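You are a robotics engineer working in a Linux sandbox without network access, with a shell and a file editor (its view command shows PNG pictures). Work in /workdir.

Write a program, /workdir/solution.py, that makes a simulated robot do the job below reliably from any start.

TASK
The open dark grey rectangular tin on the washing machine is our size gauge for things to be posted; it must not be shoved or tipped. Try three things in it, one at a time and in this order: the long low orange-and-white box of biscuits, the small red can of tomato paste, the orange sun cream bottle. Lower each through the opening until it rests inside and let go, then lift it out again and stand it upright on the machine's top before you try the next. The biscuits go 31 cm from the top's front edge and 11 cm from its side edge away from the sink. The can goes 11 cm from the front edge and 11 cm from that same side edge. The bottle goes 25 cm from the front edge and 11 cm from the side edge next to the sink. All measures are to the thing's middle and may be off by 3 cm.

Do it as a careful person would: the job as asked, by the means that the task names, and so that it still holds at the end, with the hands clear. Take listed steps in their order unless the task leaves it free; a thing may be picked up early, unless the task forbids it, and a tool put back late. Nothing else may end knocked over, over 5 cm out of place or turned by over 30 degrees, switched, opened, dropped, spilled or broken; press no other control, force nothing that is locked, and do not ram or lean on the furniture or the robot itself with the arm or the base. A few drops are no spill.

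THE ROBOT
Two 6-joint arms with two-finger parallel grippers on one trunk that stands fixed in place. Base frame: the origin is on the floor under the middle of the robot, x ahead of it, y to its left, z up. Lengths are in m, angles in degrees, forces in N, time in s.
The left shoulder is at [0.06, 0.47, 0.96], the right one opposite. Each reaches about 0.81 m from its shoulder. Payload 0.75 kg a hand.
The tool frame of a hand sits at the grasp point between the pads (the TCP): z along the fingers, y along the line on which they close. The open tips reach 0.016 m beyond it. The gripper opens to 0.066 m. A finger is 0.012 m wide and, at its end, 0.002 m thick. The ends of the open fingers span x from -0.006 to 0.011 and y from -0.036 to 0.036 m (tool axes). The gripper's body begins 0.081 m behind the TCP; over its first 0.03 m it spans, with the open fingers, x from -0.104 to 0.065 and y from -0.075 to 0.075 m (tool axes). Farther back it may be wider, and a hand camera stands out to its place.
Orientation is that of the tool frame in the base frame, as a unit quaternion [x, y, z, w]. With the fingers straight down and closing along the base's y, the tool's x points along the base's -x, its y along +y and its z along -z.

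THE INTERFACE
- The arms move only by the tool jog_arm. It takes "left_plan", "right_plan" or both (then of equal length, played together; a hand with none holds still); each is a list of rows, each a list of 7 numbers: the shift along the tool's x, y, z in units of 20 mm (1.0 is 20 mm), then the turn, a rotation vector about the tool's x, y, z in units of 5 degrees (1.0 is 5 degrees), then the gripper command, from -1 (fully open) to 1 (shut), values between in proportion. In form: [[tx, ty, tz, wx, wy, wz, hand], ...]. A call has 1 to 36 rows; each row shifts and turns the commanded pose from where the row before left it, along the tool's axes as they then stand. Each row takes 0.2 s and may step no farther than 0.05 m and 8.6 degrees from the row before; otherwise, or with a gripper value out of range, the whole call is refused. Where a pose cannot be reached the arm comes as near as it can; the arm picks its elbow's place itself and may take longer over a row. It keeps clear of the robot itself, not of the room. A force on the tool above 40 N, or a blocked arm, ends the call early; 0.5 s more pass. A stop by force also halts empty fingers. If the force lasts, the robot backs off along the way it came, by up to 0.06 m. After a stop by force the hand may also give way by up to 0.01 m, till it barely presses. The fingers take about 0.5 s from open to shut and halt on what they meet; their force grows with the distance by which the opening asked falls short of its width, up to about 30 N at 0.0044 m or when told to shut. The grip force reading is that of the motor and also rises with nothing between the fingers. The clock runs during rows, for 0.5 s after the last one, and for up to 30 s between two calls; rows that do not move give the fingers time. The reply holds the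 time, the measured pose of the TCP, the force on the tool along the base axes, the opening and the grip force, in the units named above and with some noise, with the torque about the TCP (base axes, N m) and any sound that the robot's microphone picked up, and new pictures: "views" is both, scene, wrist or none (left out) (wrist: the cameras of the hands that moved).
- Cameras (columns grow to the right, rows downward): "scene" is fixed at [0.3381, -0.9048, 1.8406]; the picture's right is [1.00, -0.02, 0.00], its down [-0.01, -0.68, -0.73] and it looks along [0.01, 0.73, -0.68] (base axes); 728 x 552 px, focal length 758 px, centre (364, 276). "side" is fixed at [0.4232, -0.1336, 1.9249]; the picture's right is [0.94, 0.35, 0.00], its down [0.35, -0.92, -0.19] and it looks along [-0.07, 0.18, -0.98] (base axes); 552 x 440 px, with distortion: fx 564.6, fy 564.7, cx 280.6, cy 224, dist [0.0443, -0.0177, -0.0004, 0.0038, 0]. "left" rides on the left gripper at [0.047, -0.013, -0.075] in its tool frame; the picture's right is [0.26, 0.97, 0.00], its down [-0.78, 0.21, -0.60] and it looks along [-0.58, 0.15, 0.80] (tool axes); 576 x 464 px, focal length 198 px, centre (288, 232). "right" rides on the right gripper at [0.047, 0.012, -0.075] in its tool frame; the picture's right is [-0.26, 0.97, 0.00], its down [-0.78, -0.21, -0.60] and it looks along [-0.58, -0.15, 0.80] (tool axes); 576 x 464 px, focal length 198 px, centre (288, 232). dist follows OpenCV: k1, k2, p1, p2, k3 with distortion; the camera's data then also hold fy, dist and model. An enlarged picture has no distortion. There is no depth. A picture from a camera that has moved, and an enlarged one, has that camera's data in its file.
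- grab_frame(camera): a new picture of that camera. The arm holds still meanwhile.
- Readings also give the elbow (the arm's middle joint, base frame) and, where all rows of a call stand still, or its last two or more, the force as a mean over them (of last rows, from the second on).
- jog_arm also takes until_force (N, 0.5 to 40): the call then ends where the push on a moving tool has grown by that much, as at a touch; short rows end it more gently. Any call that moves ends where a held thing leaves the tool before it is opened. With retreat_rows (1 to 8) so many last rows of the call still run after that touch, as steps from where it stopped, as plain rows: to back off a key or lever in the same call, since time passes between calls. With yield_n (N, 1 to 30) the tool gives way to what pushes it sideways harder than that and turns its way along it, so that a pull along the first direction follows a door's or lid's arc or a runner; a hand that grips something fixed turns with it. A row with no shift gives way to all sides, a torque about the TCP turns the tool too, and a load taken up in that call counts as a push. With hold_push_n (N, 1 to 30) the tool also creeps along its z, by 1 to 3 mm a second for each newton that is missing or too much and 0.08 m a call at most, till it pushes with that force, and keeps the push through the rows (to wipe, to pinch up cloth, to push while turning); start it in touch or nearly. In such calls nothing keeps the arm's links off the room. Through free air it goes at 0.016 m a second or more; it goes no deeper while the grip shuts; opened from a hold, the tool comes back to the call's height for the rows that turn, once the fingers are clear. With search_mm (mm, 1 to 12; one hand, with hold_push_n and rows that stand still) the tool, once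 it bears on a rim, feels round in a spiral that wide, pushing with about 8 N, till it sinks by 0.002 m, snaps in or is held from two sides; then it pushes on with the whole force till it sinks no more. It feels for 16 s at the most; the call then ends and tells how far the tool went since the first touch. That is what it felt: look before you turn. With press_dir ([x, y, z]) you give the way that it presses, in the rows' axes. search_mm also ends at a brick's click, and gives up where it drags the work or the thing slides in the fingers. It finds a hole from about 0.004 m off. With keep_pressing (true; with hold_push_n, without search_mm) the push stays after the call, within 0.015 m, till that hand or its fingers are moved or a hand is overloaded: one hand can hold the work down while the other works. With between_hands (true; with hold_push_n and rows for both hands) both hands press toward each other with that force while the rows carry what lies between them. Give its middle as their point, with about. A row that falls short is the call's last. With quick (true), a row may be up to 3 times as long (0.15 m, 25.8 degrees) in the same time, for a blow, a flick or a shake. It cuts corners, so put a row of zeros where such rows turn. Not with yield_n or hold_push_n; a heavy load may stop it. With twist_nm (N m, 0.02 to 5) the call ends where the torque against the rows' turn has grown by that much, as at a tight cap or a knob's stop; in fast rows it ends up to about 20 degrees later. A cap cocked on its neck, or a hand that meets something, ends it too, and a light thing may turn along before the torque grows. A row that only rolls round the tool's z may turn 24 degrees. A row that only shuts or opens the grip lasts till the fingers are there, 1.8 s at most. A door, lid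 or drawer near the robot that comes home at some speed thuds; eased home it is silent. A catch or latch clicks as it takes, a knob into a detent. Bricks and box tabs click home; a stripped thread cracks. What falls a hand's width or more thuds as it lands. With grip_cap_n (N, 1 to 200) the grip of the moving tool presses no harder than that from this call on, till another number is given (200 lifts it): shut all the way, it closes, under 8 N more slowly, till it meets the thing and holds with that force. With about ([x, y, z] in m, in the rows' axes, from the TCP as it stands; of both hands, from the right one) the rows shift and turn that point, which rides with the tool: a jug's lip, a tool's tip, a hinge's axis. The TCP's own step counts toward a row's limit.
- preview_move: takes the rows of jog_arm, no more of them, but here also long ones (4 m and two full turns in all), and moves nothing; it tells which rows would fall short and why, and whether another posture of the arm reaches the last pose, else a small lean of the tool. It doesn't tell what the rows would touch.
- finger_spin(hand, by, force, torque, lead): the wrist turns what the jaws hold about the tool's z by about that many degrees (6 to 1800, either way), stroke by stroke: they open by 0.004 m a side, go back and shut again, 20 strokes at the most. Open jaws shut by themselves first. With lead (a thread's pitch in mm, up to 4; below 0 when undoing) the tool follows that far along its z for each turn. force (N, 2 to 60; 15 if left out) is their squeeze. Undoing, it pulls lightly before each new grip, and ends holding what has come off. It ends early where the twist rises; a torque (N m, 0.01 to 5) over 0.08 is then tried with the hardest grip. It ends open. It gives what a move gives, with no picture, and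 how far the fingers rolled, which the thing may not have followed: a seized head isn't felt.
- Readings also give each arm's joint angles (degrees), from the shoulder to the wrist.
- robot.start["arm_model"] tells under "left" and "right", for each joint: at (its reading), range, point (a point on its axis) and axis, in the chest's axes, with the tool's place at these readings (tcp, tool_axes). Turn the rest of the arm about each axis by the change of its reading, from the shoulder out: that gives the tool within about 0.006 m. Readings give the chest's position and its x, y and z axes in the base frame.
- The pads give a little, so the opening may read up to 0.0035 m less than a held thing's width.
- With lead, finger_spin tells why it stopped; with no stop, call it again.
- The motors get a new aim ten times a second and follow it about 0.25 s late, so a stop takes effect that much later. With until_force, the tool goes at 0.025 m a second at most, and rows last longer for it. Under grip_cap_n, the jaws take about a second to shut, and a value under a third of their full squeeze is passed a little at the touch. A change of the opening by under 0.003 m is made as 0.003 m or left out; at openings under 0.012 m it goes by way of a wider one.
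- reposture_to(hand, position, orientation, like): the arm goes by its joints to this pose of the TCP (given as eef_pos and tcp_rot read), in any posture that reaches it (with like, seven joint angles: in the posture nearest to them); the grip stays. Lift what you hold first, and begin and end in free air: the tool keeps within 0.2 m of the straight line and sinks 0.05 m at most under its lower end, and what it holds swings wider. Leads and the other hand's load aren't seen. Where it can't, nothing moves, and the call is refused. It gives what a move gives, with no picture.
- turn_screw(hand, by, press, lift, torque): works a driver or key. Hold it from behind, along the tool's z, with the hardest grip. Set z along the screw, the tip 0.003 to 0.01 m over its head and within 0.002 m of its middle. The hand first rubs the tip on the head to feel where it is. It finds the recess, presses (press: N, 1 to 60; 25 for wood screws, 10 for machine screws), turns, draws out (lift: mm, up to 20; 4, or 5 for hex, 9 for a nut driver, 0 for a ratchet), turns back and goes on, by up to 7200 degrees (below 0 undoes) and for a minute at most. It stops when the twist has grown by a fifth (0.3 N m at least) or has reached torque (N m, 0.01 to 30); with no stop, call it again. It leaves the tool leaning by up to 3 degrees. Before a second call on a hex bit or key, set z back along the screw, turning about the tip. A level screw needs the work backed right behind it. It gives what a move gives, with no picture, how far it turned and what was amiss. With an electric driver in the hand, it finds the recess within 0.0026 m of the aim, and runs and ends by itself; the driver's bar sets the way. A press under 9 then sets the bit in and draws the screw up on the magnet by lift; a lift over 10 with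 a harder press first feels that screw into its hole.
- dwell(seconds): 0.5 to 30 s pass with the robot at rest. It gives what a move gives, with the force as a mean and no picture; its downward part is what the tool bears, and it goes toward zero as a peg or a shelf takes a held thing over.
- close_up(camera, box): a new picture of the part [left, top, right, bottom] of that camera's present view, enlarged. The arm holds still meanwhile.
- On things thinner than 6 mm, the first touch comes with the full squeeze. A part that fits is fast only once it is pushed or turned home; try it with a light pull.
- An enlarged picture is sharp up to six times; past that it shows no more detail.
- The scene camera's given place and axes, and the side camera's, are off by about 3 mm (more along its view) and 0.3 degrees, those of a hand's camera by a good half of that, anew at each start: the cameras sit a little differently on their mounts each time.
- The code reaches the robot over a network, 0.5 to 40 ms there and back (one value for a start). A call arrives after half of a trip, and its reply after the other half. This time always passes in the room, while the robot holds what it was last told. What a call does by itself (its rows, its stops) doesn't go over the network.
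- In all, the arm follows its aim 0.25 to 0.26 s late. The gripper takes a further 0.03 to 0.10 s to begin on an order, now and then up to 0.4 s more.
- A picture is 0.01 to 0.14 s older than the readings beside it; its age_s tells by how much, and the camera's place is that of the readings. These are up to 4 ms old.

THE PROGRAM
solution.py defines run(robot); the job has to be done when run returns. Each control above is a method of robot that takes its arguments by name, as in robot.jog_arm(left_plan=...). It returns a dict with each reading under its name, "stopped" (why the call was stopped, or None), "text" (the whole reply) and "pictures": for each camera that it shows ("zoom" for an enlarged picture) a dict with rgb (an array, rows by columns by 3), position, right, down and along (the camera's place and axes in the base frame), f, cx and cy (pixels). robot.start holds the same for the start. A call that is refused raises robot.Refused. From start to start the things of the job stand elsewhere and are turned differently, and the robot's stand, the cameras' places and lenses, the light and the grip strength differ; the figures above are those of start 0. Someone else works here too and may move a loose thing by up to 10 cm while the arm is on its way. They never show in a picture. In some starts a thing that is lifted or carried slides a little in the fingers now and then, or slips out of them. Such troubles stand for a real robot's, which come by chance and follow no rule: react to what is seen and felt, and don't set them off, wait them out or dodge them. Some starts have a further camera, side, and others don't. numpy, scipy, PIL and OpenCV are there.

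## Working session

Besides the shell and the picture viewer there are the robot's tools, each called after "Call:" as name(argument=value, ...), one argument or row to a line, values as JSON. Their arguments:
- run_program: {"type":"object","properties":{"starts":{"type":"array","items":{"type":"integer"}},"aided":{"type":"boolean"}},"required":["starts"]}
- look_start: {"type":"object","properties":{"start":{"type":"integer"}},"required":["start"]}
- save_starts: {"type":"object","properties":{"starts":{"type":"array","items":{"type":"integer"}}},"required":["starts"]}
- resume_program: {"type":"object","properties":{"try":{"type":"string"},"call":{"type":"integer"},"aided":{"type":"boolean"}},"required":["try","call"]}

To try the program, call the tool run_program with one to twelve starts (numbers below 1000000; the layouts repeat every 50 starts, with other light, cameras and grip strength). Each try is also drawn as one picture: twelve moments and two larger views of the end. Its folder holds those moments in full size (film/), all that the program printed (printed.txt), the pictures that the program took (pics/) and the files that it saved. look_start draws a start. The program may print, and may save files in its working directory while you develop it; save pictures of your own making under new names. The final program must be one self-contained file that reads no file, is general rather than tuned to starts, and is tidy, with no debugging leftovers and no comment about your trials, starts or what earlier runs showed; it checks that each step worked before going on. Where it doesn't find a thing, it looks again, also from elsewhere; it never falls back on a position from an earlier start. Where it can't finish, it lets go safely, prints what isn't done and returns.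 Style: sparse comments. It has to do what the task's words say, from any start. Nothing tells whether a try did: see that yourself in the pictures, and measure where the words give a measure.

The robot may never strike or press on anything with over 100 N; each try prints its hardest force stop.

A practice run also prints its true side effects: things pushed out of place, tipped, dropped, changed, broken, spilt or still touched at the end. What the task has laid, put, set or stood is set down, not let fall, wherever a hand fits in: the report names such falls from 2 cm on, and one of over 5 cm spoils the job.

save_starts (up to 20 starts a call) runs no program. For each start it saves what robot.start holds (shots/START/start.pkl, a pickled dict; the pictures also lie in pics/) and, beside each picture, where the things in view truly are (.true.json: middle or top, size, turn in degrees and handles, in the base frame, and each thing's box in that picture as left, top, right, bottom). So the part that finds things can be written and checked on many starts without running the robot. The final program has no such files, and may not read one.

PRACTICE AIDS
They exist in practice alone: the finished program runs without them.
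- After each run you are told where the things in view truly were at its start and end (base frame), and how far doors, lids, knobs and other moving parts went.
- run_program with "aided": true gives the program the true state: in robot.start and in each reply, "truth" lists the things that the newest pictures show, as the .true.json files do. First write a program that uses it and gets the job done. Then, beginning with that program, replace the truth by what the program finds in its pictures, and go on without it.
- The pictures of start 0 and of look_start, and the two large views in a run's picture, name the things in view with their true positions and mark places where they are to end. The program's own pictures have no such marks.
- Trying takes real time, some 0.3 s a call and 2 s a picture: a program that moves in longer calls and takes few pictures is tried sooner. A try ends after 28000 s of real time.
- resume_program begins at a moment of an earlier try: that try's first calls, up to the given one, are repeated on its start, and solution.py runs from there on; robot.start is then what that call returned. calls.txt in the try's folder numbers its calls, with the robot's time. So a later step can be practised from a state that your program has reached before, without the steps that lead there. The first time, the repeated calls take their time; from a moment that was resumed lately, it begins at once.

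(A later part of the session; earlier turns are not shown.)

```bash
cd /workdir; cat src/b2_kin.py src/b_shapes.py src/f_plan.py
```

```text
# ---------------------------------------------------------------- arm geometry

TOOL = np.array([[0.0, 0, 1], [0, 1, 0], [-1, 0, 0]])


class Linkage:
    """One arm. Its angles: bearing, rise of the upper arm, elbow bend, forearm roll, wrist bend, wrist roll."""

    def __init__(self, model, chest):
        points = np.array(model["point"], float)
        self.shoulder = points[1] + chest
        self.upper, self.fore, self.hand = (np.linalg.norm(a - b) for a, b in (
            (points[3], points[1]), (points[5], points[3]), (np.array(model["tcp"]), points[5])))

    def stretch(self, pose):
        return np.linalg.norm(pose[..., :3, 3] - self.hand * pose[..., :3, 2] - self.shoulder, axis=-1)

    def span(self, bend):
        return np.sqrt(self.upper ** 2 + self.fore ** 2 + 2 * self.upper * self.fore * np.cos(bend))

    def angles(self, pose):
        x, y, z = np.moveaxis(pose[..., :3, 3] - self.hand * pose[..., :3, 2] - self.shoulder, -1, 0)
        cosine = (x * x + y * y + z * z - self.upper ** 2 - self.fore ** 2) / (2 * self.upper * self.fore)
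        bend = np.arccos(np.clip(cosine, -1, 1))
        bearing = np.arctan2(y, x)
        rise = np.arctan2(z, np.hypot(x, y)) + np.arctan2(self.fore * np.sin(bend), self.upper + self.fore * np.cos(bend))
        forearm = Rotation.from_euler("ZY", np.stack([bearing, bend - rise], -1).reshape(-1, 2)).as_matrix()
        m = np.swapaxes(forearm, 1, 2).reshape(pose.shape[:-2] + (3, 3)) @ pose[..., :3, :3] @ TOOL.T
        return np.stack([bearing, rise, bend, np.arctan2(m[..., 1, 0], -m[..., 2, 0]),
                         np.arccos(np.clip(m[..., 0, 0], -1, 1)), np.arctan2(m[..., 0, 1], m[..., 0, 2])], -1)

    def chain(self, angles):
        """The tool's pose, and each joint's axis and place."""
        axes, place, joints = np.eye(3), self.shoulder, []
        for angle, axis, length in zip(angles, np.eye(3)[[2, 1, 1, 0, 1, 0]] * [[1], [-1], [1], [1], [1], [1]],
                                       (0, self.upper, 0, self.fore, 0, self.hand)):
            joints.append((axes @ axis, place))
            axes = axes @ turn(axis * angle)
            place = place + length * axes[:, 0]
        return frame(place, axes @ TOOL), np.array(joints)

    def pose(self, angles):
        return self.chain(angles)[0]


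# ---------------------------------------------------------------- shapes

UNCLEAR, HIDDEN, PLAIN, LIGHT, DARK, BROWN, ORANGE, RED = range(-2, 6)


class Solid:
    """A convex solid made of stacked rings. Its faces have a paint when seen squarely and one when seen aslant."""

    def __init__(self, rings, paint, step=0.004, aslant=None):
        rings = np.array(rings, float)
        levels, n = rings.shape[:2]

        def side(level, j):
            return 0 if level < 0 else 1 if level == levels - 1 else 2 + level * n + j % n

        faces = [rings[0], rings[-1]] + [rings[[i, i, i + 1, i + 1], [j, (j + 1) % n, (j + 1) % n, j]]
                                         for i in range(levels - 1) for j in range(n)]
        centres = np.array([face.mean(0) for face in faces])
        normals = unit(np.array([np.cross(face, np.roll(face, -1, 0)).sum(0) for face in faces]))
        self.normals = normals * np.sign(((centres - rings.mean((0, 1))) * normals).sum(1))[:, None]
        self.offsets = (self.normals * centres).sum(1)
        self.paint, self.aslant = (
            np.array([rule(*face) if callable(rule) else rule for face in zip(centres, self.normals)])
            for rule in (paint, paint if aslant is None else aslant))
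        edges = [(rings[i, j], rings[i, (j + 1) % n], side(i - 1, j), side(i, j))
                 for i in range(levels) for j in range(n)]
        edges += [(rings[i, j], rings[i + 1, j], side(i, j - 1), side(i, j))
                  for i in range(levels - 1) for j in range(n)]
        rows = []
        for start, end, a, b in edges:
            length = np.linalg.norm(end - start)
            count = max(1, round(length / step))
            rows += [np.r_[start + (end - start) * (k + 0.5) / count, unit(end - start), length / count, a, b]
                     for k in range(count)]
        rows = np.array(rows)
        self.points, self.tangents, self.lengths = rows[:, :3], rows[:, 3:6], rows[:, 6]
        self.sides, self.centres = rows[:, 7:].astype(int), centres

    def outline(self, eyes, stride):
        """For each eye, the edge points that show, with the face that marks the edge and its paint."""
        facing = (unit(eyes[:, None] - self.centres) * self.normals).sum(-1)
        paint = np.where(facing > 0, np.where(facing > 0.32, self.paint, self.aslant), HIDDEN)
        rank = paint[:, self.sides[::stride]]
        eye, point = np.nonzero((rank[..., 0] != rank[..., 1]) & (rank.min(-1) > UNCLEAR))
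        rank = rank[eye, point]
        return eye, point * stride, self.sides[point * stride, rank.argmax(1)], rank.max(1)

    def cast(self, eye, points, margin):
        """The part of the way from eye to each point after which the solid is met."""
        room = self.offsets + margin - self.normals @ eye
        speed = (points - eye) @ self.normals.T
        reach = room / np.where(np.abs(speed) < 1e-12, 1e-12, speed)
        enter = np.where(speed < 0, reach, -np.inf).max(1)
        leave = np.where(speed >= 0, reach, np.inf).min(1)
        return np.where((enter < leave) & (leave > 0), enter, np.inf)


def block(low, high):
    return np.array(list(itertools.product(*zip(low, high))), float)


def cuboid(half, paint, shift=(0, 0, 0)):
    return Solid(np.array([rectangle(half[0], half[1], z) for z in (-half[2], half[2])]) + shift, paint)


SOLIDS = {
    "top": [Solid([rectangle(TOP_DEPTH / 2 - inset, TOP_WIDTH / 2 - inset, z, 0.013 - inset)
                   for inset, z in ((0.003, -0.022), (0, -0.016), (0, -0.008), (0.0025, -0.0025), (0.008, 0))],
                  LIGHT, step=0.012)],
    "tin": [Solid([rectangle(*(TIN_HALF - inset), z, 0.008 - inset)
                   for inset, z in ((0.001, -0.05), (0, -0.048), (0, 0.049), (0.001, 0.05))], DARK,
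                  aslant=lambda centre, normal: UNCLEAR if np.abs(normal[:2]).max() > 0.99 else DARK)],
    "biscuits": [cuboid(HALF["biscuits"] - 0.0002, lambda centre, normal: PLAIN if abs(normal[1]) > 0.5 else ORANGE)],
    "can": [Solid([circle(*ring) for ring in ((0.0264, -0.035), (0.0266, 0.0165), (0.0267, 0.03), (0.0274, 0.035))],
                  lambda centre, normal: RED if 0.02 < centre[2] < 0.03 else PLAIN, aslant=PLAIN)],
    "bottle": [Solid([circle(*ring) for ring in ((0.021, -0.075), (0.023, -0.072), (0.023, 0.036), (0.0205, 0.044),
                                                 (0.0152, 0.0505))], ORANGE),
               Solid([circle(0.015, z) for z in (0.0505, 0.075)], PLAIN)],
    "cocoa": [Solid([rectangle(*HALF["cocoa"] * (1, 1, k)) for k in (-1, 0, 1)],
                    lambda centre, normal: PLAIN if abs(normal[1]) > 0.5 and centre[2] < 0 else BROWN)],
}
TIN_WALLS = [cuboid(np.where(along, TIN_WALL / 2, HALF["tin"]), DARK, along * sign * (HALF["tin"] - TIN_WALL / 2))
             for along in np.eye(3)[:2] for sign in (1, -1)]

# A finger's sections: z, least and greatest x, and how far its two faces lie beyond half the opening.
FINGER = np.array([(16, -3.5, 8.5, 0, 2), (-11, -14, 13, 3.5, 14.5), (-32, -22, 18, 6.5, 24.5),
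                   (-40, -25, 26, 7.5, 26.5), (-48, -28, 28, 8, 27.5), (-56, -22, 24, 8, 27.5),
                   (-72, -20, 20, 8, 27.5)]) / 1000
HAND_BLOCKS = np.array([((-20, -76, -97), (20, 76, -72)), ((-36, -35, -97), (33, 35, -86)),
                        ((-36, -30, -200), (24, 30, -97)), ((-113, -27, -137), (-36, 27, -94))]) / 1000
HAND_CAMERA = {"left": np.array([(20, -24, -92), (66, -2, -69)]) / 1000,
               "right": np.array([(20, 2, -92), (66, 24, -69)]) / 1000}


def finger_rings(width, side):
    return np.array([[(x, side * (width / 2 + y), z) for x, y in ((x0, y0), (x1, y0), (x1, y1), (x0, y1))]
                     for z, x0, x1, y0, y1 in FINGER])


def finger_parts(width):
    return [rings[k:k + 2].reshape(-1, 3) for rings in (finger_rings(width, 1), finger_rings(width, -1))
            for k in range(len(FINGER) - 1)]


def hand_parts(hand, width):
    return finger_parts(width) + [block(*limits) for limits in (*HAND_BLOCKS, HAND_CAMERA[hand])]


# ---------------------------------------------------------------- planning

REACH = 0.594  # from the shoulder to the wrist, with the hand just above the top
DOWN = np.diag([-1.0, 1, -1])
PAD = np.array([0.0025, 0, 0.01])  # where the fingers touch, in tool axes
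PLAY = 0.008  # how much wider than a thing the fingers stand around it
RIM = TOP_Z + TIN_HEIGHT
GRIP_LEVELS = {"biscuits": (0.015, 0.029), "can": (0.012, 0.025), "bottle": (0.008, 0.026)}  # above the middle
ANGLE_LIMITS = np.array([(-110, 13, 0, -110, 28, -130), (110, 120, 145, 110, 116, 130)]) * DEG


def thickness(name):
    return 2 * HALF[name][1]


def padded(points, radius):
    return np.c_[points, np.full(len(points), radius)]


def hand_cloud(hand, width):
    """Points on the gripper, each with a radius."""
    parts = [padded(Solid(finger_rings(width, side)[[0, 1, 2, 4]], PLAIN, 0.008).points, 0) for side in (1, -1)]
    for low, high in (*HAND_BLOCKS, HAND_CAMERA[hand]):
        points = grid(*(np.linspace(a, b, 2 + int((b - a) / 0.028)) for a, b in zip(low, high)))
        parts.append(padded(points[((points == low) | (points == high)).any(1)], 0.006))
    return np.concatenate(parts)


def thing_cloud(name):
    x, y, z = HALF[name]
    return padded(np.concatenate([circle(x, level)[::2] if name in ROUND else rectangle(x, y, level)
                                  for level in np.linspace(-z, z, 5)]
                                 + ([] if name in ROUND else [grid(np.linspace(-x, x, 9), (-y, y), [-z])])), 0)


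def clearance(world, poses, cloud, skip, inside=False):
    """For each pose of a cloud, its distance from the things; inside tells that it goes down into the tin."""
    points, radii = cloud[:, :3].astype(np.float32), cloud[:, 3].astype(np.float32)
    span = np.linalg.norm(points, axis=1).max() + 0.04
    least = np.full(len(poses), 0.1)
    for name in set(world.things()) - {"top", skip}:
        local = (inverse(world.pose(name)) @ poses).astype(np.float32)
        near = distance_to(name, local[:, :3, 3]) < span
        local = apply(local[near], points)
        if name == "tin" and inside:
            wall = (TIN_HALF - TIN_WALL - np.abs(local[..., :2])).min(-1)
            above = local[..., 2] - TIN_HEIGHT / 2
            away = np.hypot(np.maximum(wall, 0), np.maximum(above, 0)) + np.minimum(np.maximum(wall, above), 0)
        else:
            away = distance_to(name, local)
        least[near] = np.minimum(least[near], (away - radii).min(1))
    return least


def room_clearance(world, poses, cloud):
    """The same for the machine's top, the wall behind it and the sink unit beside it."""
    x, y, z = np.moveaxis(apply(inverse(world.pose("top")) @ poses, cloud[:, :3]), -1, 0)
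    sink = np.maximum(y + TOP_WIDTH / 2 + 0.02, np.minimum(z - 0.13, np.maximum(y + 0.42, -0.1 - x)))
    return (np.minimum.reduce([z, TOP_DEPTH / 2 + 0.05 - x, sink]) - cloud[:, 3]).min(1)


def crowding(distance):
    return 24 * np.exp(-np.maximum(distance, -0.02) / 0.004) + 3 * np.exp(-distance / 0.015)


def leaned(link, tools, pivot, reach, least=0.0):
    """Tool poses leaned about a point in the hand to bring the wrist to a reach, and the angles of their lean."""
    centre = carried(tools, pivot)
    wrist, home = carried(tools, -link.hand * UP) - centre, link.shoulder - centre
    a, b = np.linalg.norm(wrist, axis=-1), np.linalg.norm(home, axis=-1)
    allowed = np.arccos(np.clip((a * a + b * b - reach ** 2) / (2 * a * b), -1, 1))
    lean = np.maximum(np.arccos(np.clip((wrist * home).sum(-1) / (a * b), -1, 1)) - allowed, least)
    return frame(centre, turn(unit(np.cross(wrist, home)) * lean[..., None])) @ frame(-centre) @ tools, lean


def raised(link, tools, pivot, heights):
    """Tool poses lifted straight up, leaning where they must to stay in reach."""
    tools = frame(np.asarray(heights)[..., None] * UP) @ tools
    return leaned(link, tools, pivot, REACH + 0.03 * np.minimum(tools[..., 2, 3] - 0.89, 0.18))


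def foot(name, poses):
    """The point under the middle of a thing, level with its lowest part."""
    return poses[..., :3, 3] - half_height(name, poses[..., :3, :3])[..., None] * UP


def strain(link, name, poses, grasps, tilt):
    """The cost, for the arm alone, of holding a thing at these poses and of lifting it from there."""
    tools, pivot = poses @ grasps, carried(inverse(poses @ grasps), foot(name, poses))
    cost = 0.5 * ramp(link.stretch(tools), 0.54, REACH) ** 2
    for height, easy in ((0, tilt), (0.125, 11)):
        lifted, lean = raised(link, tools, pivot, height)
        angles = link.angles(lifted)
        beyond = np.maximum(np.maximum(ANGLE_LIMITS[0] - angles, angles - ANGLE_LIMITS[1]), 0)
        cost += (lean / (easy * DEG)) ** 2 + ((beyond / (2 * DEG)) ** 2).sum(-1) + 0.1 * angles[:, 5] ** 2
    return cost


def tightness(world, hand, name, poses, grasps, inside):
    """The least clearance met in taking or leaving a thing at these poses."""
    link, tools = world.links[hand], poses @ grasps
    pivot = carried(inverse(tools), foot(name, poses))
    wide, shut = hand_cloud(hand, thickness(name) + PLAY), hand_cloud(hand, thickness(name))
    own = apply(grasps, wide[wide[:, 3] > 0, :3])
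    least = [room_clearance(world, tools, wide), distance_to(name, own).min(1) - 0.004]
    for height, cloud in ((0, wide), (0.035, shut), (0.07, None), (0.1, None)):
        lifted = raised(link, tools, pivot, height)[0]
        least.append(clearance(world, lifted @ inverse(grasps), thing_cloud(name), name, inside))
        if cloud is not None:
            least.append(clearance(world, lifted, cloud, name, inside))
    return np.minimum.reduce(least)


def evolve(cost, low, high, rounds=9):
    """The cheapest parameters found between the bounds. cost may skip rows that it knows to exceed a limit."""
    random = np.random.default_rng(0)
    pool, costs, limit = np.zeros((0, len(low))), np.zeros(0), 60
    fresh = random.uniform(low, high, (3000, len(low)))
    for step in range(rounds):
        pool, costs = np.r_[pool, fresh], np.r_[costs, cost(fresh, limit)]
        best = np.argsort(costs)[:60 - 5 * step]
        pool, costs, limit = pool[best], costs[best], costs[best[-1]]
        parents = pool[random.integers(len(pool), size=600)]
        change = random.normal(size=parents.shape) * (random.random(parents.shape) < 0.4)
        fresh = np.clip(parents + change * (high - low) * 0.25 * 0.72 ** step, low, high)
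    return pool[0], costs[0]


class Target:
    """A region of the top or of the tin's floor where a thing may be stood."""

    def __init__(self, kind, name):
        self.kind, self.name, self.anchor = kind, name, "tin" if kind == "tin" else "top"
        self.centre = np.array(GOALS[name]) if kind == "goal" else np.zeros(2)
        self.half = {"tin": TIN_HALF - HALF[name][:2], "goal": np.full(2, 0.018),
                     "halfway": np.array([TOP_DEPTH, TOP_WIDTH]) / 2 - HALF[name][0] - 0.03}[kind]

    def poses(self, world, spots):
        """Upright poses from rows of x, y and heading."""
        anchor, heading = world.pose(self.anchor), spots[..., 2]
        if self.kind == "tin" and self.name not in ROUND:
            heading = np.round(heading / np.pi) * np.pi
        places = carried(anchor, (self.centre + spots[..., :2]) @ np.eye(2, 3))
        return resting(world, self.name, places, anchor[:3, :3] @ headings(heading))

    def cost(self, world, hand, spots, poses):
        if self.kind != "halfway":
            return (np.linalg.norm(spots[:, :2], axis=1) / (0.008 if self.kind == "goal" else 0.03)) ** 2
        way = (poses[:, :3, 3] - world.links[other_hand(hand)].shoulder)[:, :2]
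        askew = 0 if self.name in ROUND else 3 * (unit(way) * poses[:, :2, 1]).sum(1) ** 2
        return (np.maximum(np.linalg.norm(way, axis=1) - 0.5, 0) / 0.06) ** 2 + askew


class Move:
    """One hand taking a thing from where it is to a target: the grasp, the spot and what they cost."""

    def __init__(self, world, hand, target):
        self.hand, self.name, self.target = hand, target.name, target
        along = 0 if self.name in ROUND else 0.03
        low = np.r_[-target.half, -np.pi, -np.pi, -10 * DEG, -10 * DEG, -along, GRIP_LEVELS[self.name][0]]
        high = np.r_[target.half, np.pi, np.pi, 10 * DEG, 62 * DEG, along, GRIP_LEVELS[self.name][1]]
        best, self.cost = evolve(lambda rows, limit: self.rate(world, rows, limit), low, high)
        self.best = best  # DEV
        self.grasp, self.spot = self.grasps(best[None])[0], self.spots(best[None])[0]

    def grasps(self, rows):
        """Tool poses in the thing's axes."""
        heading, roll, pitch, along, level = rows[:, 3:].T
        if self.name not in ROUND:
            heading = np.round(heading / np.pi) * np.pi
        axes = Rotation.from_euler("ZXY", np.c_[heading, roll, -pitch]).as_matrix() @ DOWN
        return frame(np.c_[along, 0 * along, level] - axes @ PAD, axes)

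    def spots(self, rows):
        return rows[:, :3] - rows[:, 3:4] * UP * (self.name in ROUND)

    def rate(self, world, rows, limit):
        roll, pitch, along, level = rows[:, 4:].T
        cost = ((roll / (4 * DEG)) ** 2 + (pitch / (30 * DEG)) ** 2 + (along / 0.012) ** 2
                + (1 if self.name == "bottle" else 6) * ramp(level, *GRIP_LEVELS[self.name]) ** 2)
        squared = self.grasps(rows * (np.arange(8) != 4))  # the closing fingers take out the roll
        return self.rate_ends(world, self.spots(rows), squared, self.grasps(rows), cost, limit)

    def rate_ends(self, world, spots, held, taken, cost, limit):
        places, now = self.target.poses(world, spots), world.pose(self.name)
        ends = [(places, held, 3, self.target.kind == "tin")]
        if taken is not None:
            ends.append((np.broadcast_to(now, places.shape), taken, 1, over_tin(world, now[:3, 3])))
        cost = cost + self.target.cost(world, self.hand, spots, places)
        cost += sum(strain(world.links[self.hand], self.name, *end[:3]) for end in ends)
        hopeful = np.argsort(cost // 8, kind="stable")[:300]
        hopeful = hopeful[cost[hopeful] < limit]
        extra = np.full(len(cost), 1e4)
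        extra[hopeful] = sum(crowding(tightness(world, self.hand, self.name, poses[hopeful], grasps[hopeful], inside))
                             for poses, grasps, _, inside in ends)
        return cost + extra

    def adapt(self, world, freedom):
        """Chooses the spot anew, within some freedom, for the way the thing lies in the hand."""
        self.grasp = inverse(world.pose(self.name)) @ world.pose(self.hand)
        high = np.r_[self.target.half, np.inf]
        self.spot, self.cost = evolve(lambda spots, limit: self.rate_ends(
            world, spots, np.broadcast_to(self.grasp, (len(spots), 4, 4)), None, 0, limit),
            np.maximum(self.spot - freedom, -high), np.minimum(self.spot + freedom, high), 6)

    def place(self, world):
        return self.target.poses(world, self.spot)


def plan_move(world, target, detour_cost):
    """The next move toward a target: straight there, or halfway for the other hand to go on."""
    best = min((Move(world, hand, target) for hand in HANDS), key=lambda move: move.cost)
    total = best.cost
    for hand in HANDS:
        if total < detour_cost + 8:
            break
        first = Move(world, hand, Target("halfway", target.name))
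        if first.cost + detour_cost < total:
            later = world.copy()
            later.put(target.name, first.place(world), np.ones(6))
            both = first.cost + detour_cost + Move(later, other_hand(hand), target).cost
            if both < total:
                best, total = first, both
    return best
```

```bash
cd /workdir; cat src/c_vision.py src/d_world.py
```

```text
# ---------------------------------------------------------------- pictures

# For each paint: the colour channel, its sign, and ramps for the step across an edge and for the level inside.
CUES = np.array([(0, 0, -2, -1, -2, -1), (0, 1, 0.03, 0.25, -0.9, -0.5), (0, -1, 0.1, 0.6, 0.5, 1.0),
                 (0, -1, 0.1, 0.6, 0.3, 0.7), (1, 1, 0.05, 0.16, 0.14, 0.24), (2, 1, 0.08, 0.25, 0.15, 0.3)])


def channels(rgb):
    total = rgb.sum(-1) + 0.06
    return np.stack([np.log(total / 3), (rgb[..., 0] - rgb[..., 2]) / total, (rgb[..., 0] - rgb[..., 1]) / total], -1)


def edge_cue(paint, inside, outside):
    """How well the colours on the two sides of a point suit an edge of that paint, from 0 to 1."""
    channel, sign, *limits = np.moveaxis(CUES[paint], -1, 0)
    pick = np.broadcast_to(channel.astype(int)[..., None], inside.shape[:-1] + (1,))
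    level, beyond = (sign * np.take_along_axis(side, pick, -1)[..., 0] for side in (inside, outside))
    return ramp(level - beyond, *limits[:2]) * ramp(level, *limits[2:])


class View:
    """A white-balanced picture with its camera's data."""

    def __init__(self, camera, picture):
        self.camera, self.f = camera, float(picture["f"])
        self.eye = camera + " eye" if camera in HANDS else camera
        self.centre = np.array([picture["cx"], picture["cy"]]) - 0.5
        axes = np.column_stack([picture[key] for key in ("right", "down", "along")])
        self.given = frame(picture["position"], Rotation.from_matrix(axes).as_matrix())
        rgb = np.asarray(picture["rgb"], np.float32)
        if picture.get("dist") is not None:
            lens = np.array([[self.f, 0, self.centre[0]], [0, picture.get("fy", self.f), self.centre[1]], [0, 0, 1]])
            square = lens.copy()
            square[1, 1] = self.f
            rgb = cv2.undistort(rgb, lens, np.asarray(picture["dist"], float), None, square)
        pixels = rgb[::4, ::4].reshape(-1, 3)
        darkest = pixels.min(1)
        low, high = np.percentile(darkest, (85, 97))
        white = np.maximum(pixels[(darkest >= low) & (darkest <= high)].mean(0), 1)
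        self.rgb = cv2.GaussianBlur(rgb / white, (0, 0), 0.7)
        self.size = np.array(rgb.shape[1::-1])
        self.free = np.ones(rgb.shape[:2], np.uint8)

    def project(self, local):
        return self.centre + self.f * local[..., :2] / np.maximum(local[..., 2:], 1e-3)

    def sample(self, image, uv, mode=cv2.INTER_LINEAR):
        uv = np.clip(uv, -9, 9999).astype(np.float32)
        return cv2.remap(image, uv[..., 0], uv[..., 1], mode)

    def pixel(self, image, uv):
        column, row = np.clip(np.rint(uv), 0, self.size - 1).astype(int).T
        return image[row, column]

    def cover(self, parts, border):
        """Marks the pixels behind convex parts, given in camera axes, as of no use."""
        for part in parts:
            if part[:, 2].min() > 0.005:
                hull = cv2.convexHull(np.clip(self.project(part), -9999, 9999).astype(np.int32))
                cv2.fillConvexPoly(self.free, hull, 0)
                cv2.polylines(self.free, [hull], True, 0, 2 * border)

    def edges_across(self, uv, normals, paint, reach, free):
        """For each point, the few best edges along its normal: offsets in pixels and strengths."""
        span = int(np.ceil(reach.max())) + 4
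        steps = np.arange(-span, span + 1.0)
        line = uv[:, None] + steps[:, None] * normals[:, None]
        aside = 1.2 * normals[:, None, ::-1] * (1, -1)
        colours = sum(self.sample(self.rgb, line + k * aside) for k in (-1, 0, 1)) / 3
        seen = self.sample(free, line, cv2.INTER_NEAREST) > 0
        slope = np.linalg.norm(colours[:, 4:-2] - colours[:, 2:-4], axis=-1)
        before, peak, after = slope[:, :-2], slope[:, 1:-1], slope[:, 2:]
        levels, count = channels(colours), peak.shape[1]
        strength = np.maximum(*(edge_cue(paint[:, None], levels[:, 4 - k:][:, :count], levels[:, 4 + k:][:, :count])
                                for k in (2, 4))) * ramp(peak, 0.008, 0.04)
        plain = paint == PLAIN
        strength[plain] *= 0.7 * ramp(peak[plain], 0.015, 0.1)
        strength *= (peak > before) & (peak >= after) & seen[:, :-8] & seen[:, 4:-4] & seen[:, 8:]
        strength *= np.abs(steps[4:-4]) <= reach[:, None]
        strength *= np.sqrt(peak / np.maximum(cv2.dilate(peak * (strength > 0.2), np.ones((1, 9))), peak + 1e-6))
        offsets = steps[4:-4] + 0.5 * (after - before) / np.maximum(2 * peak - before - after, 1e-6)
        best = np.argsort(-strength, 1)[:, :4]
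        return np.take_along_axis(offsets, best, 1), np.take_along_axis(strength, best, 1)


def outline_in(view, solid, poses, stride=1):
    """The marked edges of a solid that stands at each of the poses, which are in camera axes."""
    which, index, face, paint = solid.outline(inverse(poses)[:, :3, 3], stride)
    axes, origin = poses[which, :3, :3], poses[which, :3, 3]
    points, tangents, inward = (np.einsum("nij,nj->ni", axes, vectors) for vectors in (
        solid.points[index], solid.tangents[index], solid.centres[face] - solid.points[index]))
    points += origin
    plane = np.cross(points, tangents)
    plane *= -np.sign((plane * inward).sum(1))[:, None]
    uv = view.project(points)
    found = dict(which=which, points=points, uv=uv, normals=unit(plane[:, :2]), paint=paint,
                 length=stride * solid.lengths[index] * np.linalg.norm(plane, axis=1) / np.linalg.norm(points, axis=1))
    return rows_of(found, (points[:, 2] > 0.02) & ((uv > 4) & (uv < view.size - 5)).all(1))


def rows_of(table, keep):
    return {key: column[keep] for key, column in table.items()}


# ---------------------------------------------------------------- the world as far as it is known

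BLOCKS = (*SOLIDS, "scene", "side", *(hand + part for hand in HANDS for part in ("", " eye", " joints")))
PART = {name: slice(6 * k, 6 * k + 6) for k, name in enumerate(BLOCKS)}
WORTH = np.array([0.35, 1, 1, 1, 1, 2])  # how much an edge of each paint says about a thing being there


def spread(*sizes):
    """Standard deviations given in mm and degrees."""
    return np.array(sizes, float) * np.repeat([0.001, DEG], 3)


def standing_doubt(name, mm, degrees):
    return spread(mm, mm, 0.03, 0.02, 0.02, 0.02 if name in ROUND else degrees)


class World:
    """Poses of things, hands and cameras with their joint uncertainty, refined by fitting edges to pictures."""

    def __init__(self, start):
        self.base, self.holder, self.angles, self.width = {}, {}, {}, {}
        self.x, self.cov = np.zeros(6 * len(BLOCKS)), np.eye(6 * len(BLOCKS)) * 1e-8
        self.links = {hand: Linkage(start["arm_model"][hand], start["chest position"]) for hand in HANDS}
        for hand in HANDS:
            self.put(hand, frame(), spread(4, 4, 3, 0.3, 0.3, 0.3))
            self.take_reading(hand, start)
            # The joints' zero errors are large, but they nearly cancel at the fingertips.
            tool, joints = self.links[hand].chain(self.angles[hand])
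            shifts = np.cross(joints[:, 0], tool[:3, 3] - joints[:, 1]).T
            info = np.diag((np.array([2, 1.5, 2, 5, 2, 4]) * DEG) ** -2) + shifts.T @ shifts / 0.008 ** 2
            self.cov[PART[hand + " joints"], PART[hand + " joints"]] = np.linalg.inv(info)

    def copy(self):
        twin = copy.copy(self)
        twin.base, twin.holder, twin.x, twin.cov = dict(self.base), dict(self.holder), self.x.copy(), self.cov.copy()
        return twin

    def adopt(self, twin):
        self.base, self.holder, self.x, self.cov = twin.base, twin.holder, twin.x, twin.cov

    def take_reading(self, hand, reply):
        self.angles[hand] = self.links[hand].angles(read_pose(reply, hand))
        self.width[hand] = reply[hand + "_grip_width"]

    def put(self, name, pose, doubt, holder=None):
        part = PART[name]
        self.base[name], self.holder[name] = pose, holder
        self.x[part] = self.cov[part, :] = self.cov[:, part] = 0
        self.cov[part, part] = np.diag(doubt ** 2)

    def forget(self, name):
        self.base.pop(name, None)
        self.holder[name] = None

    def attach(self, name, hand):
        """Takes a thing as held from now on; the closing fingers have drawn it to their middle."""
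        local = inverse(self.pose(hand)) @ self.pose(name)
        local[1, 3] -= (local[:3, 3] + local[:3, 2] * (local[:3, 2] @ (PAD - local[:3, 3])))[1]
        self.put(name, local, spread(2.5, 1.5, 2.5, 3, 3, 3), hand)

    def detach(self, name):
        pose = self.pose(name)
        tilt = np.cross(pose[:3, 2], UP)
        if pose[2, 2] < 0.7:
            tilt = np.cross(UP, unit(pose[:3, 2] * (1, 1, 0))) * pose[2, 2]
        axes = turn(unit(tilt) * np.arcsin(np.linalg.norm(tilt))) @ pose[:3, :3]
        self.put(name, resting(self, name, pose[:3, 3], axes), standing_doubt(name, 3, 3))

    def loosen(self, name, doubt):
        self.cov[PART[name], PART[name]] += np.diag(doubt ** 2)

    def chain(self, hand):
        return self.links[hand].chain(self.angles[hand] + self.x[PART[hand + " joints"]])

    def pose(self, name):
        own = nudge(self.chain(name)[0] if name in HANDS else self.base[name], self.x[PART[name]])
        return self.pose(self.holder[name]) @ own if self.holder[name] else own

    def as_read(self, hand, pose):
        """What the readings tell when the hand truly is at pose."""
        link = self.links[hand]
        return link.pose(link.angles(nudge(pose, -self.x[PART[hand]])) - self.x[PART[hand + " joints"]])

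    def twists(self, name):
        """How a body's shift (at the base origin) and turn follow from the state."""
        holder = self.holder[name]
        out = self.twists(holder) if holder else np.zeros((6, len(self.x)))
        axes = self.pose(holder)[:3, :3] if holder else np.eye(3)
        lever = np.cross(self.pose(name)[:3, 3], axes.T).T
        out[:, PART[name]] = np.block([[axes, lever], [np.zeros((3, 3)), axes]])
        if name in HANDS:
            joints = self.chain(name)[1]
            out[:, PART[name + " joints"]] = np.c_[np.cross(joints[:, 1], joints[:, 0]), joints[:, 0]].T
        return out

    def unsure(self, hand):
        turns = self.twists(hand)[3:]
        return np.trace(turns @ self.cov @ turns.T) > (2 * DEG) ** 2

    def things(self):
        return [name for name in SOLIDS if name in self.base]

    def view(self, camera, picture, reply):
        """Takes in a picture and masks the robot's own parts in it."""
        view = View(camera, picture)
        if view.eye not in self.base and camera in HANDS:
            mount = inverse(read_pose(reply, camera)) @ view.given
            self.put(view.eye, mount, spread(1.5, 1.5, 1.5, 0.2, 0.2, 0.2), camera)
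        elif view.eye not in self.base:
            self.put(view.eye, view.given, spread(3.5, 3.5, 3.5, 0.35, 0.35, 0.35))
        back = inverse(self.pose(view.eye))
        for hand in HANDS:
            parts = finger_parts(self.width[hand]) if hand == camera else hand_parts(hand, self.width[hand])
            parts = [apply(self.pose(hand), part) for part in parts]
            if hand != camera:
                tool, joints = self.chain(hand)
                spine = (joints[0, 1] - 0.13 * UP, *joints[[0, 2, 4], 1], tool[:3, 3] - 0.14 * tool[:3, 2])
                parts += [np.r_[a + BALL * radius, b + BALL * radius]
                          for a, b, radius in zip(spine, spine[1:], (0.085, 0.065, 0.055, 0.048))]
            view.cover([apply(back, part) for part in parts], 5)
        return view

    def cast(self, camera, points, owner=None, solid=None):
        """The part of the way from the camera to each point that no other thing hides."""
        out = np.full(len(points), np.inf)
        for name in self.things():
            if name == "top" or name == owner == "tin":
                continue
            back = inverse(self.pose(name))
            eye, local = (back @ camera)[:3, 3], apply(back, points)
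            near = np.linalg.norm(np.cross(unit(local - eye), eye), axis=1) < np.linalg.norm(HALF[name]) + 0.003
            for other in TIN_WALLS if name == "tin" else SOLIDS[name]:
                if other is not solid and near.any():
                    met = other.cast(eye, local[near], -0.001 if name == owner else 0.0015)
                    out[near] = np.minimum(out[near], met)
        return out

    def measure(self, view, width):
        """Edge points of all known things in a view, with candidates for where the picture has them."""
        camera, tables = self.pose(view.eye), []
        bodies = [(name, solid) for name in self.things() for solid in SOLIDS[name]]
        if view.camera in HANDS:
            bodies += [(view.camera, Solid(finger_rings(self.width[view.camera], side)[:3], DARK)) for side in (1, -1)]
        for name, solid in bodies:
            local = inverse(camera) @ self.pose(name)
            m = outline_in(view, solid, local[None])
            free = np.ones_like(view.free) if name in HANDS else view.free
            keep = (view.pixel(free, m["uv"]) > 0) & (self.cast(camera, apply(camera, m["points"]), name, solid) >= 1)
            if name in HANDS:
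                keep &= apply(inverse(local), m["points"])[:, 2] > FINGER[2, 0] + 0.002
            if not keep.any():
                continue
            m = rows_of(m, keep)
            depth = m["points"][:, 2:]
            slope = np.c_[m["normals"], -(m["normals"] * m["points"][:, :2] / depth).sum(1)] * view.f / depth
            slope = slope @ camera[:3, :3].T
            m["jacobian"] = (np.c_[slope, np.cross(apply(camera, m["points"]), slope)]
                             @ (self.twists(name) - self.twists(view.eye)))
            m["doubt"] = np.sqrt(((m["jacobian"] @ self.cov) * m["jacobian"]).sum(1))
            m["noise"] = np.hypot(0.5, np.linalg.norm(slope, axis=1) * (0.0012 if name == "top" else 0.0005))
            reach = np.clip(3 * width * m["doubt"] + 3 * m["noise"] + 2, 4, 60)
            m["offsets"], m["strength"] = view.edges_across(m["uv"], m["normals"], m["paint"], reach, free)
            m["share"] = m["length"] / (0.15 if name == "top" else 0.04) * ramp(view.f / depth[:, 0], 150, 700)
            m["name"], m["camera"] = np.repeat(name, keep.sum()), np.repeat(view.camera, keep.sum())
            tables.append(m)
        return tables

    def fit(self, views, guess=None):
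        """Refines the state. Tells, for each thing and camera, how much outline showed and what part of it matched."""
        prior, stiffness = self.x.copy(), np.linalg.inv(self.cov)
        stages = (1, 0.7, 0.5, 0.35), (0.35, 0.25, 0.18, 0.12, 0.08), (0.08, 0.04, 0, 0)
        if guess is not None:
            self.x, stages = guess.copy(), stages[1:]
        for widths in stages:
            tables = [table for view in views for table in self.measure(view, widths[0])]
            if not tables:
                self.x = prior
                return {}
            m = {key: np.concatenate([table[key] for table in tables]) for key in tables[0]}
            step = np.zeros_like(prior)
            for width in np.repeat(widths, 3):
                sigma = np.hypot(width * m["doubt"], 1.5 * m["noise"])
                misses = m["offsets"] - (m["jacobian"] @ step)[:, None]
                like = m["strength"] * np.exp(-0.5 * (misses / sigma[:, None]) ** 2)
                like /= like.sum(1, keepdims=True) + 0.15
                weight = m["share"] / (m["noise"] ** 2 + (0.3 * width * m["doubt"]) ** 2)
                info = stiffness + (m["jacobian"].T * weight * like.sum(1)) @ m["jacobian"]
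                pull = m["jacobian"].T @ (weight * (like * m["offsets"]).sum(1)) - stiffness @ (self.x - prior)
                step = np.linalg.solve(info, pull)
            self.x += step
        self.cov = np.linalg.inv(info)
        self.last = dict(m, like=like, step=step)  # DEV
        shown, matched = m["share"] * WORTH[m["paint"]] + 1e-9, np.minimum(like.sum(1) / 0.8, 1)
        groups = {name: m["name"] == name for name in self.things()}
        groups.update({view.eye: (m["camera"] == view.camera) & (m["name"] != view.camera) for view in views})
        return {name: (shown @ rows, np.average(matched, weights=shown * rows))
                for name, rows in groups.items() if rows.any()}

    def refit(self, view):
        """The state that suits a hand's picture best, out of fits begun from many places."""
        random, results = np.random.default_rng(0), []
        for draw in range(14):
            trial = self.copy()
            guess = self.x + np.linalg.cholesky(self.cov) @ random.normal(size=len(self.x)) if draw else None
            shown, matched = trial.fit([view], guess).get(view.eye, (0, 0))
            surprise = (trial.x - self.x) @ np.linalg.solve(self.cov, trial.x - self.x)
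            results.append((shown * (matched - 0.5) - 0.05 * surprise, trial.x))
        return max(results, key=lambda result: result[0])[1]

    def scores(self, name, poses, view, slack):
        """Rough evidence in one view for the thing standing at each pose, give or take slack."""
        camera, levels = self.pose(view.eye), channels(view.rgb)
        pixels = grid(*(np.arange(1, n, 3) for n in view.size))
        rays = np.c_[(pixels - view.centre) / view.f, np.ones(len(pixels))]
        depth = self.cast(camera, apply(camera, rays)).reshape(len(range(1, view.size[0], 3)), -1).T
        depth = cv2.resize(np.minimum(depth, 9), tuple(view.size.tolist()), interpolation=cv2.INTER_NEAREST) * view.free
        total = np.zeros(len(poses))
        for solid, first in itertools.product(SOLIDS[name], range(0, len(poses), 4000)):
            m = outline_in(view, solid, inverse(camera) @ poses[first:first + 4000], 3)
            m = rows_of(m, view.pixel(depth, m["uv"]) > m["points"][:, 2])
            scale = view.f / m["points"][:, 2]
            across = m["normals"] * np.maximum(slack * scale, 2)[:, None]
            inside, outside = view.pixel(levels, m["uv"] - across), view.pixel(levels, m["uv"] + across)
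            cue = edge_cue(m["paint"], inside, outside)
            cue *= np.where(m["paint"] == PLAIN, ramp(np.abs(inside - outside)[:, 0], 0.03, 0.25), 1)
            weight = m["length"] * WORTH[m["paint"]] * ramp(scale, 150, 700)
            total += np.bincount(m["which"] + first, weight * (cue - 0.3), len(poses))
        return total

    def search(self, name, poses, views, slack, doubt):
        """The best supported of the poses, refined: a world with the thing in it, and the thing's support."""
        if not len(poses):
            return self, (0, 0)
        total = sum(self.scores(name, poses, view, slack) for view in views)
        best, support = self, (0, 0)
        for _ in range(4):
            pose = poses[total.argmax()]
            if total.max() <= 0:
                break
            total[np.abs(poses - pose).max(1) @ [2, 2, 2, 50] < 1] = 0
            trial = self.copy()
            trial.put(name, pose, doubt(pose))
            shown, matched = trial.fit(views).get(name, (0, 0))
            if shown * (matched - 0.4) > support[0] * (support[1] - 0.4):
                best, support = trial, (shown, matched)
        return best, support
```

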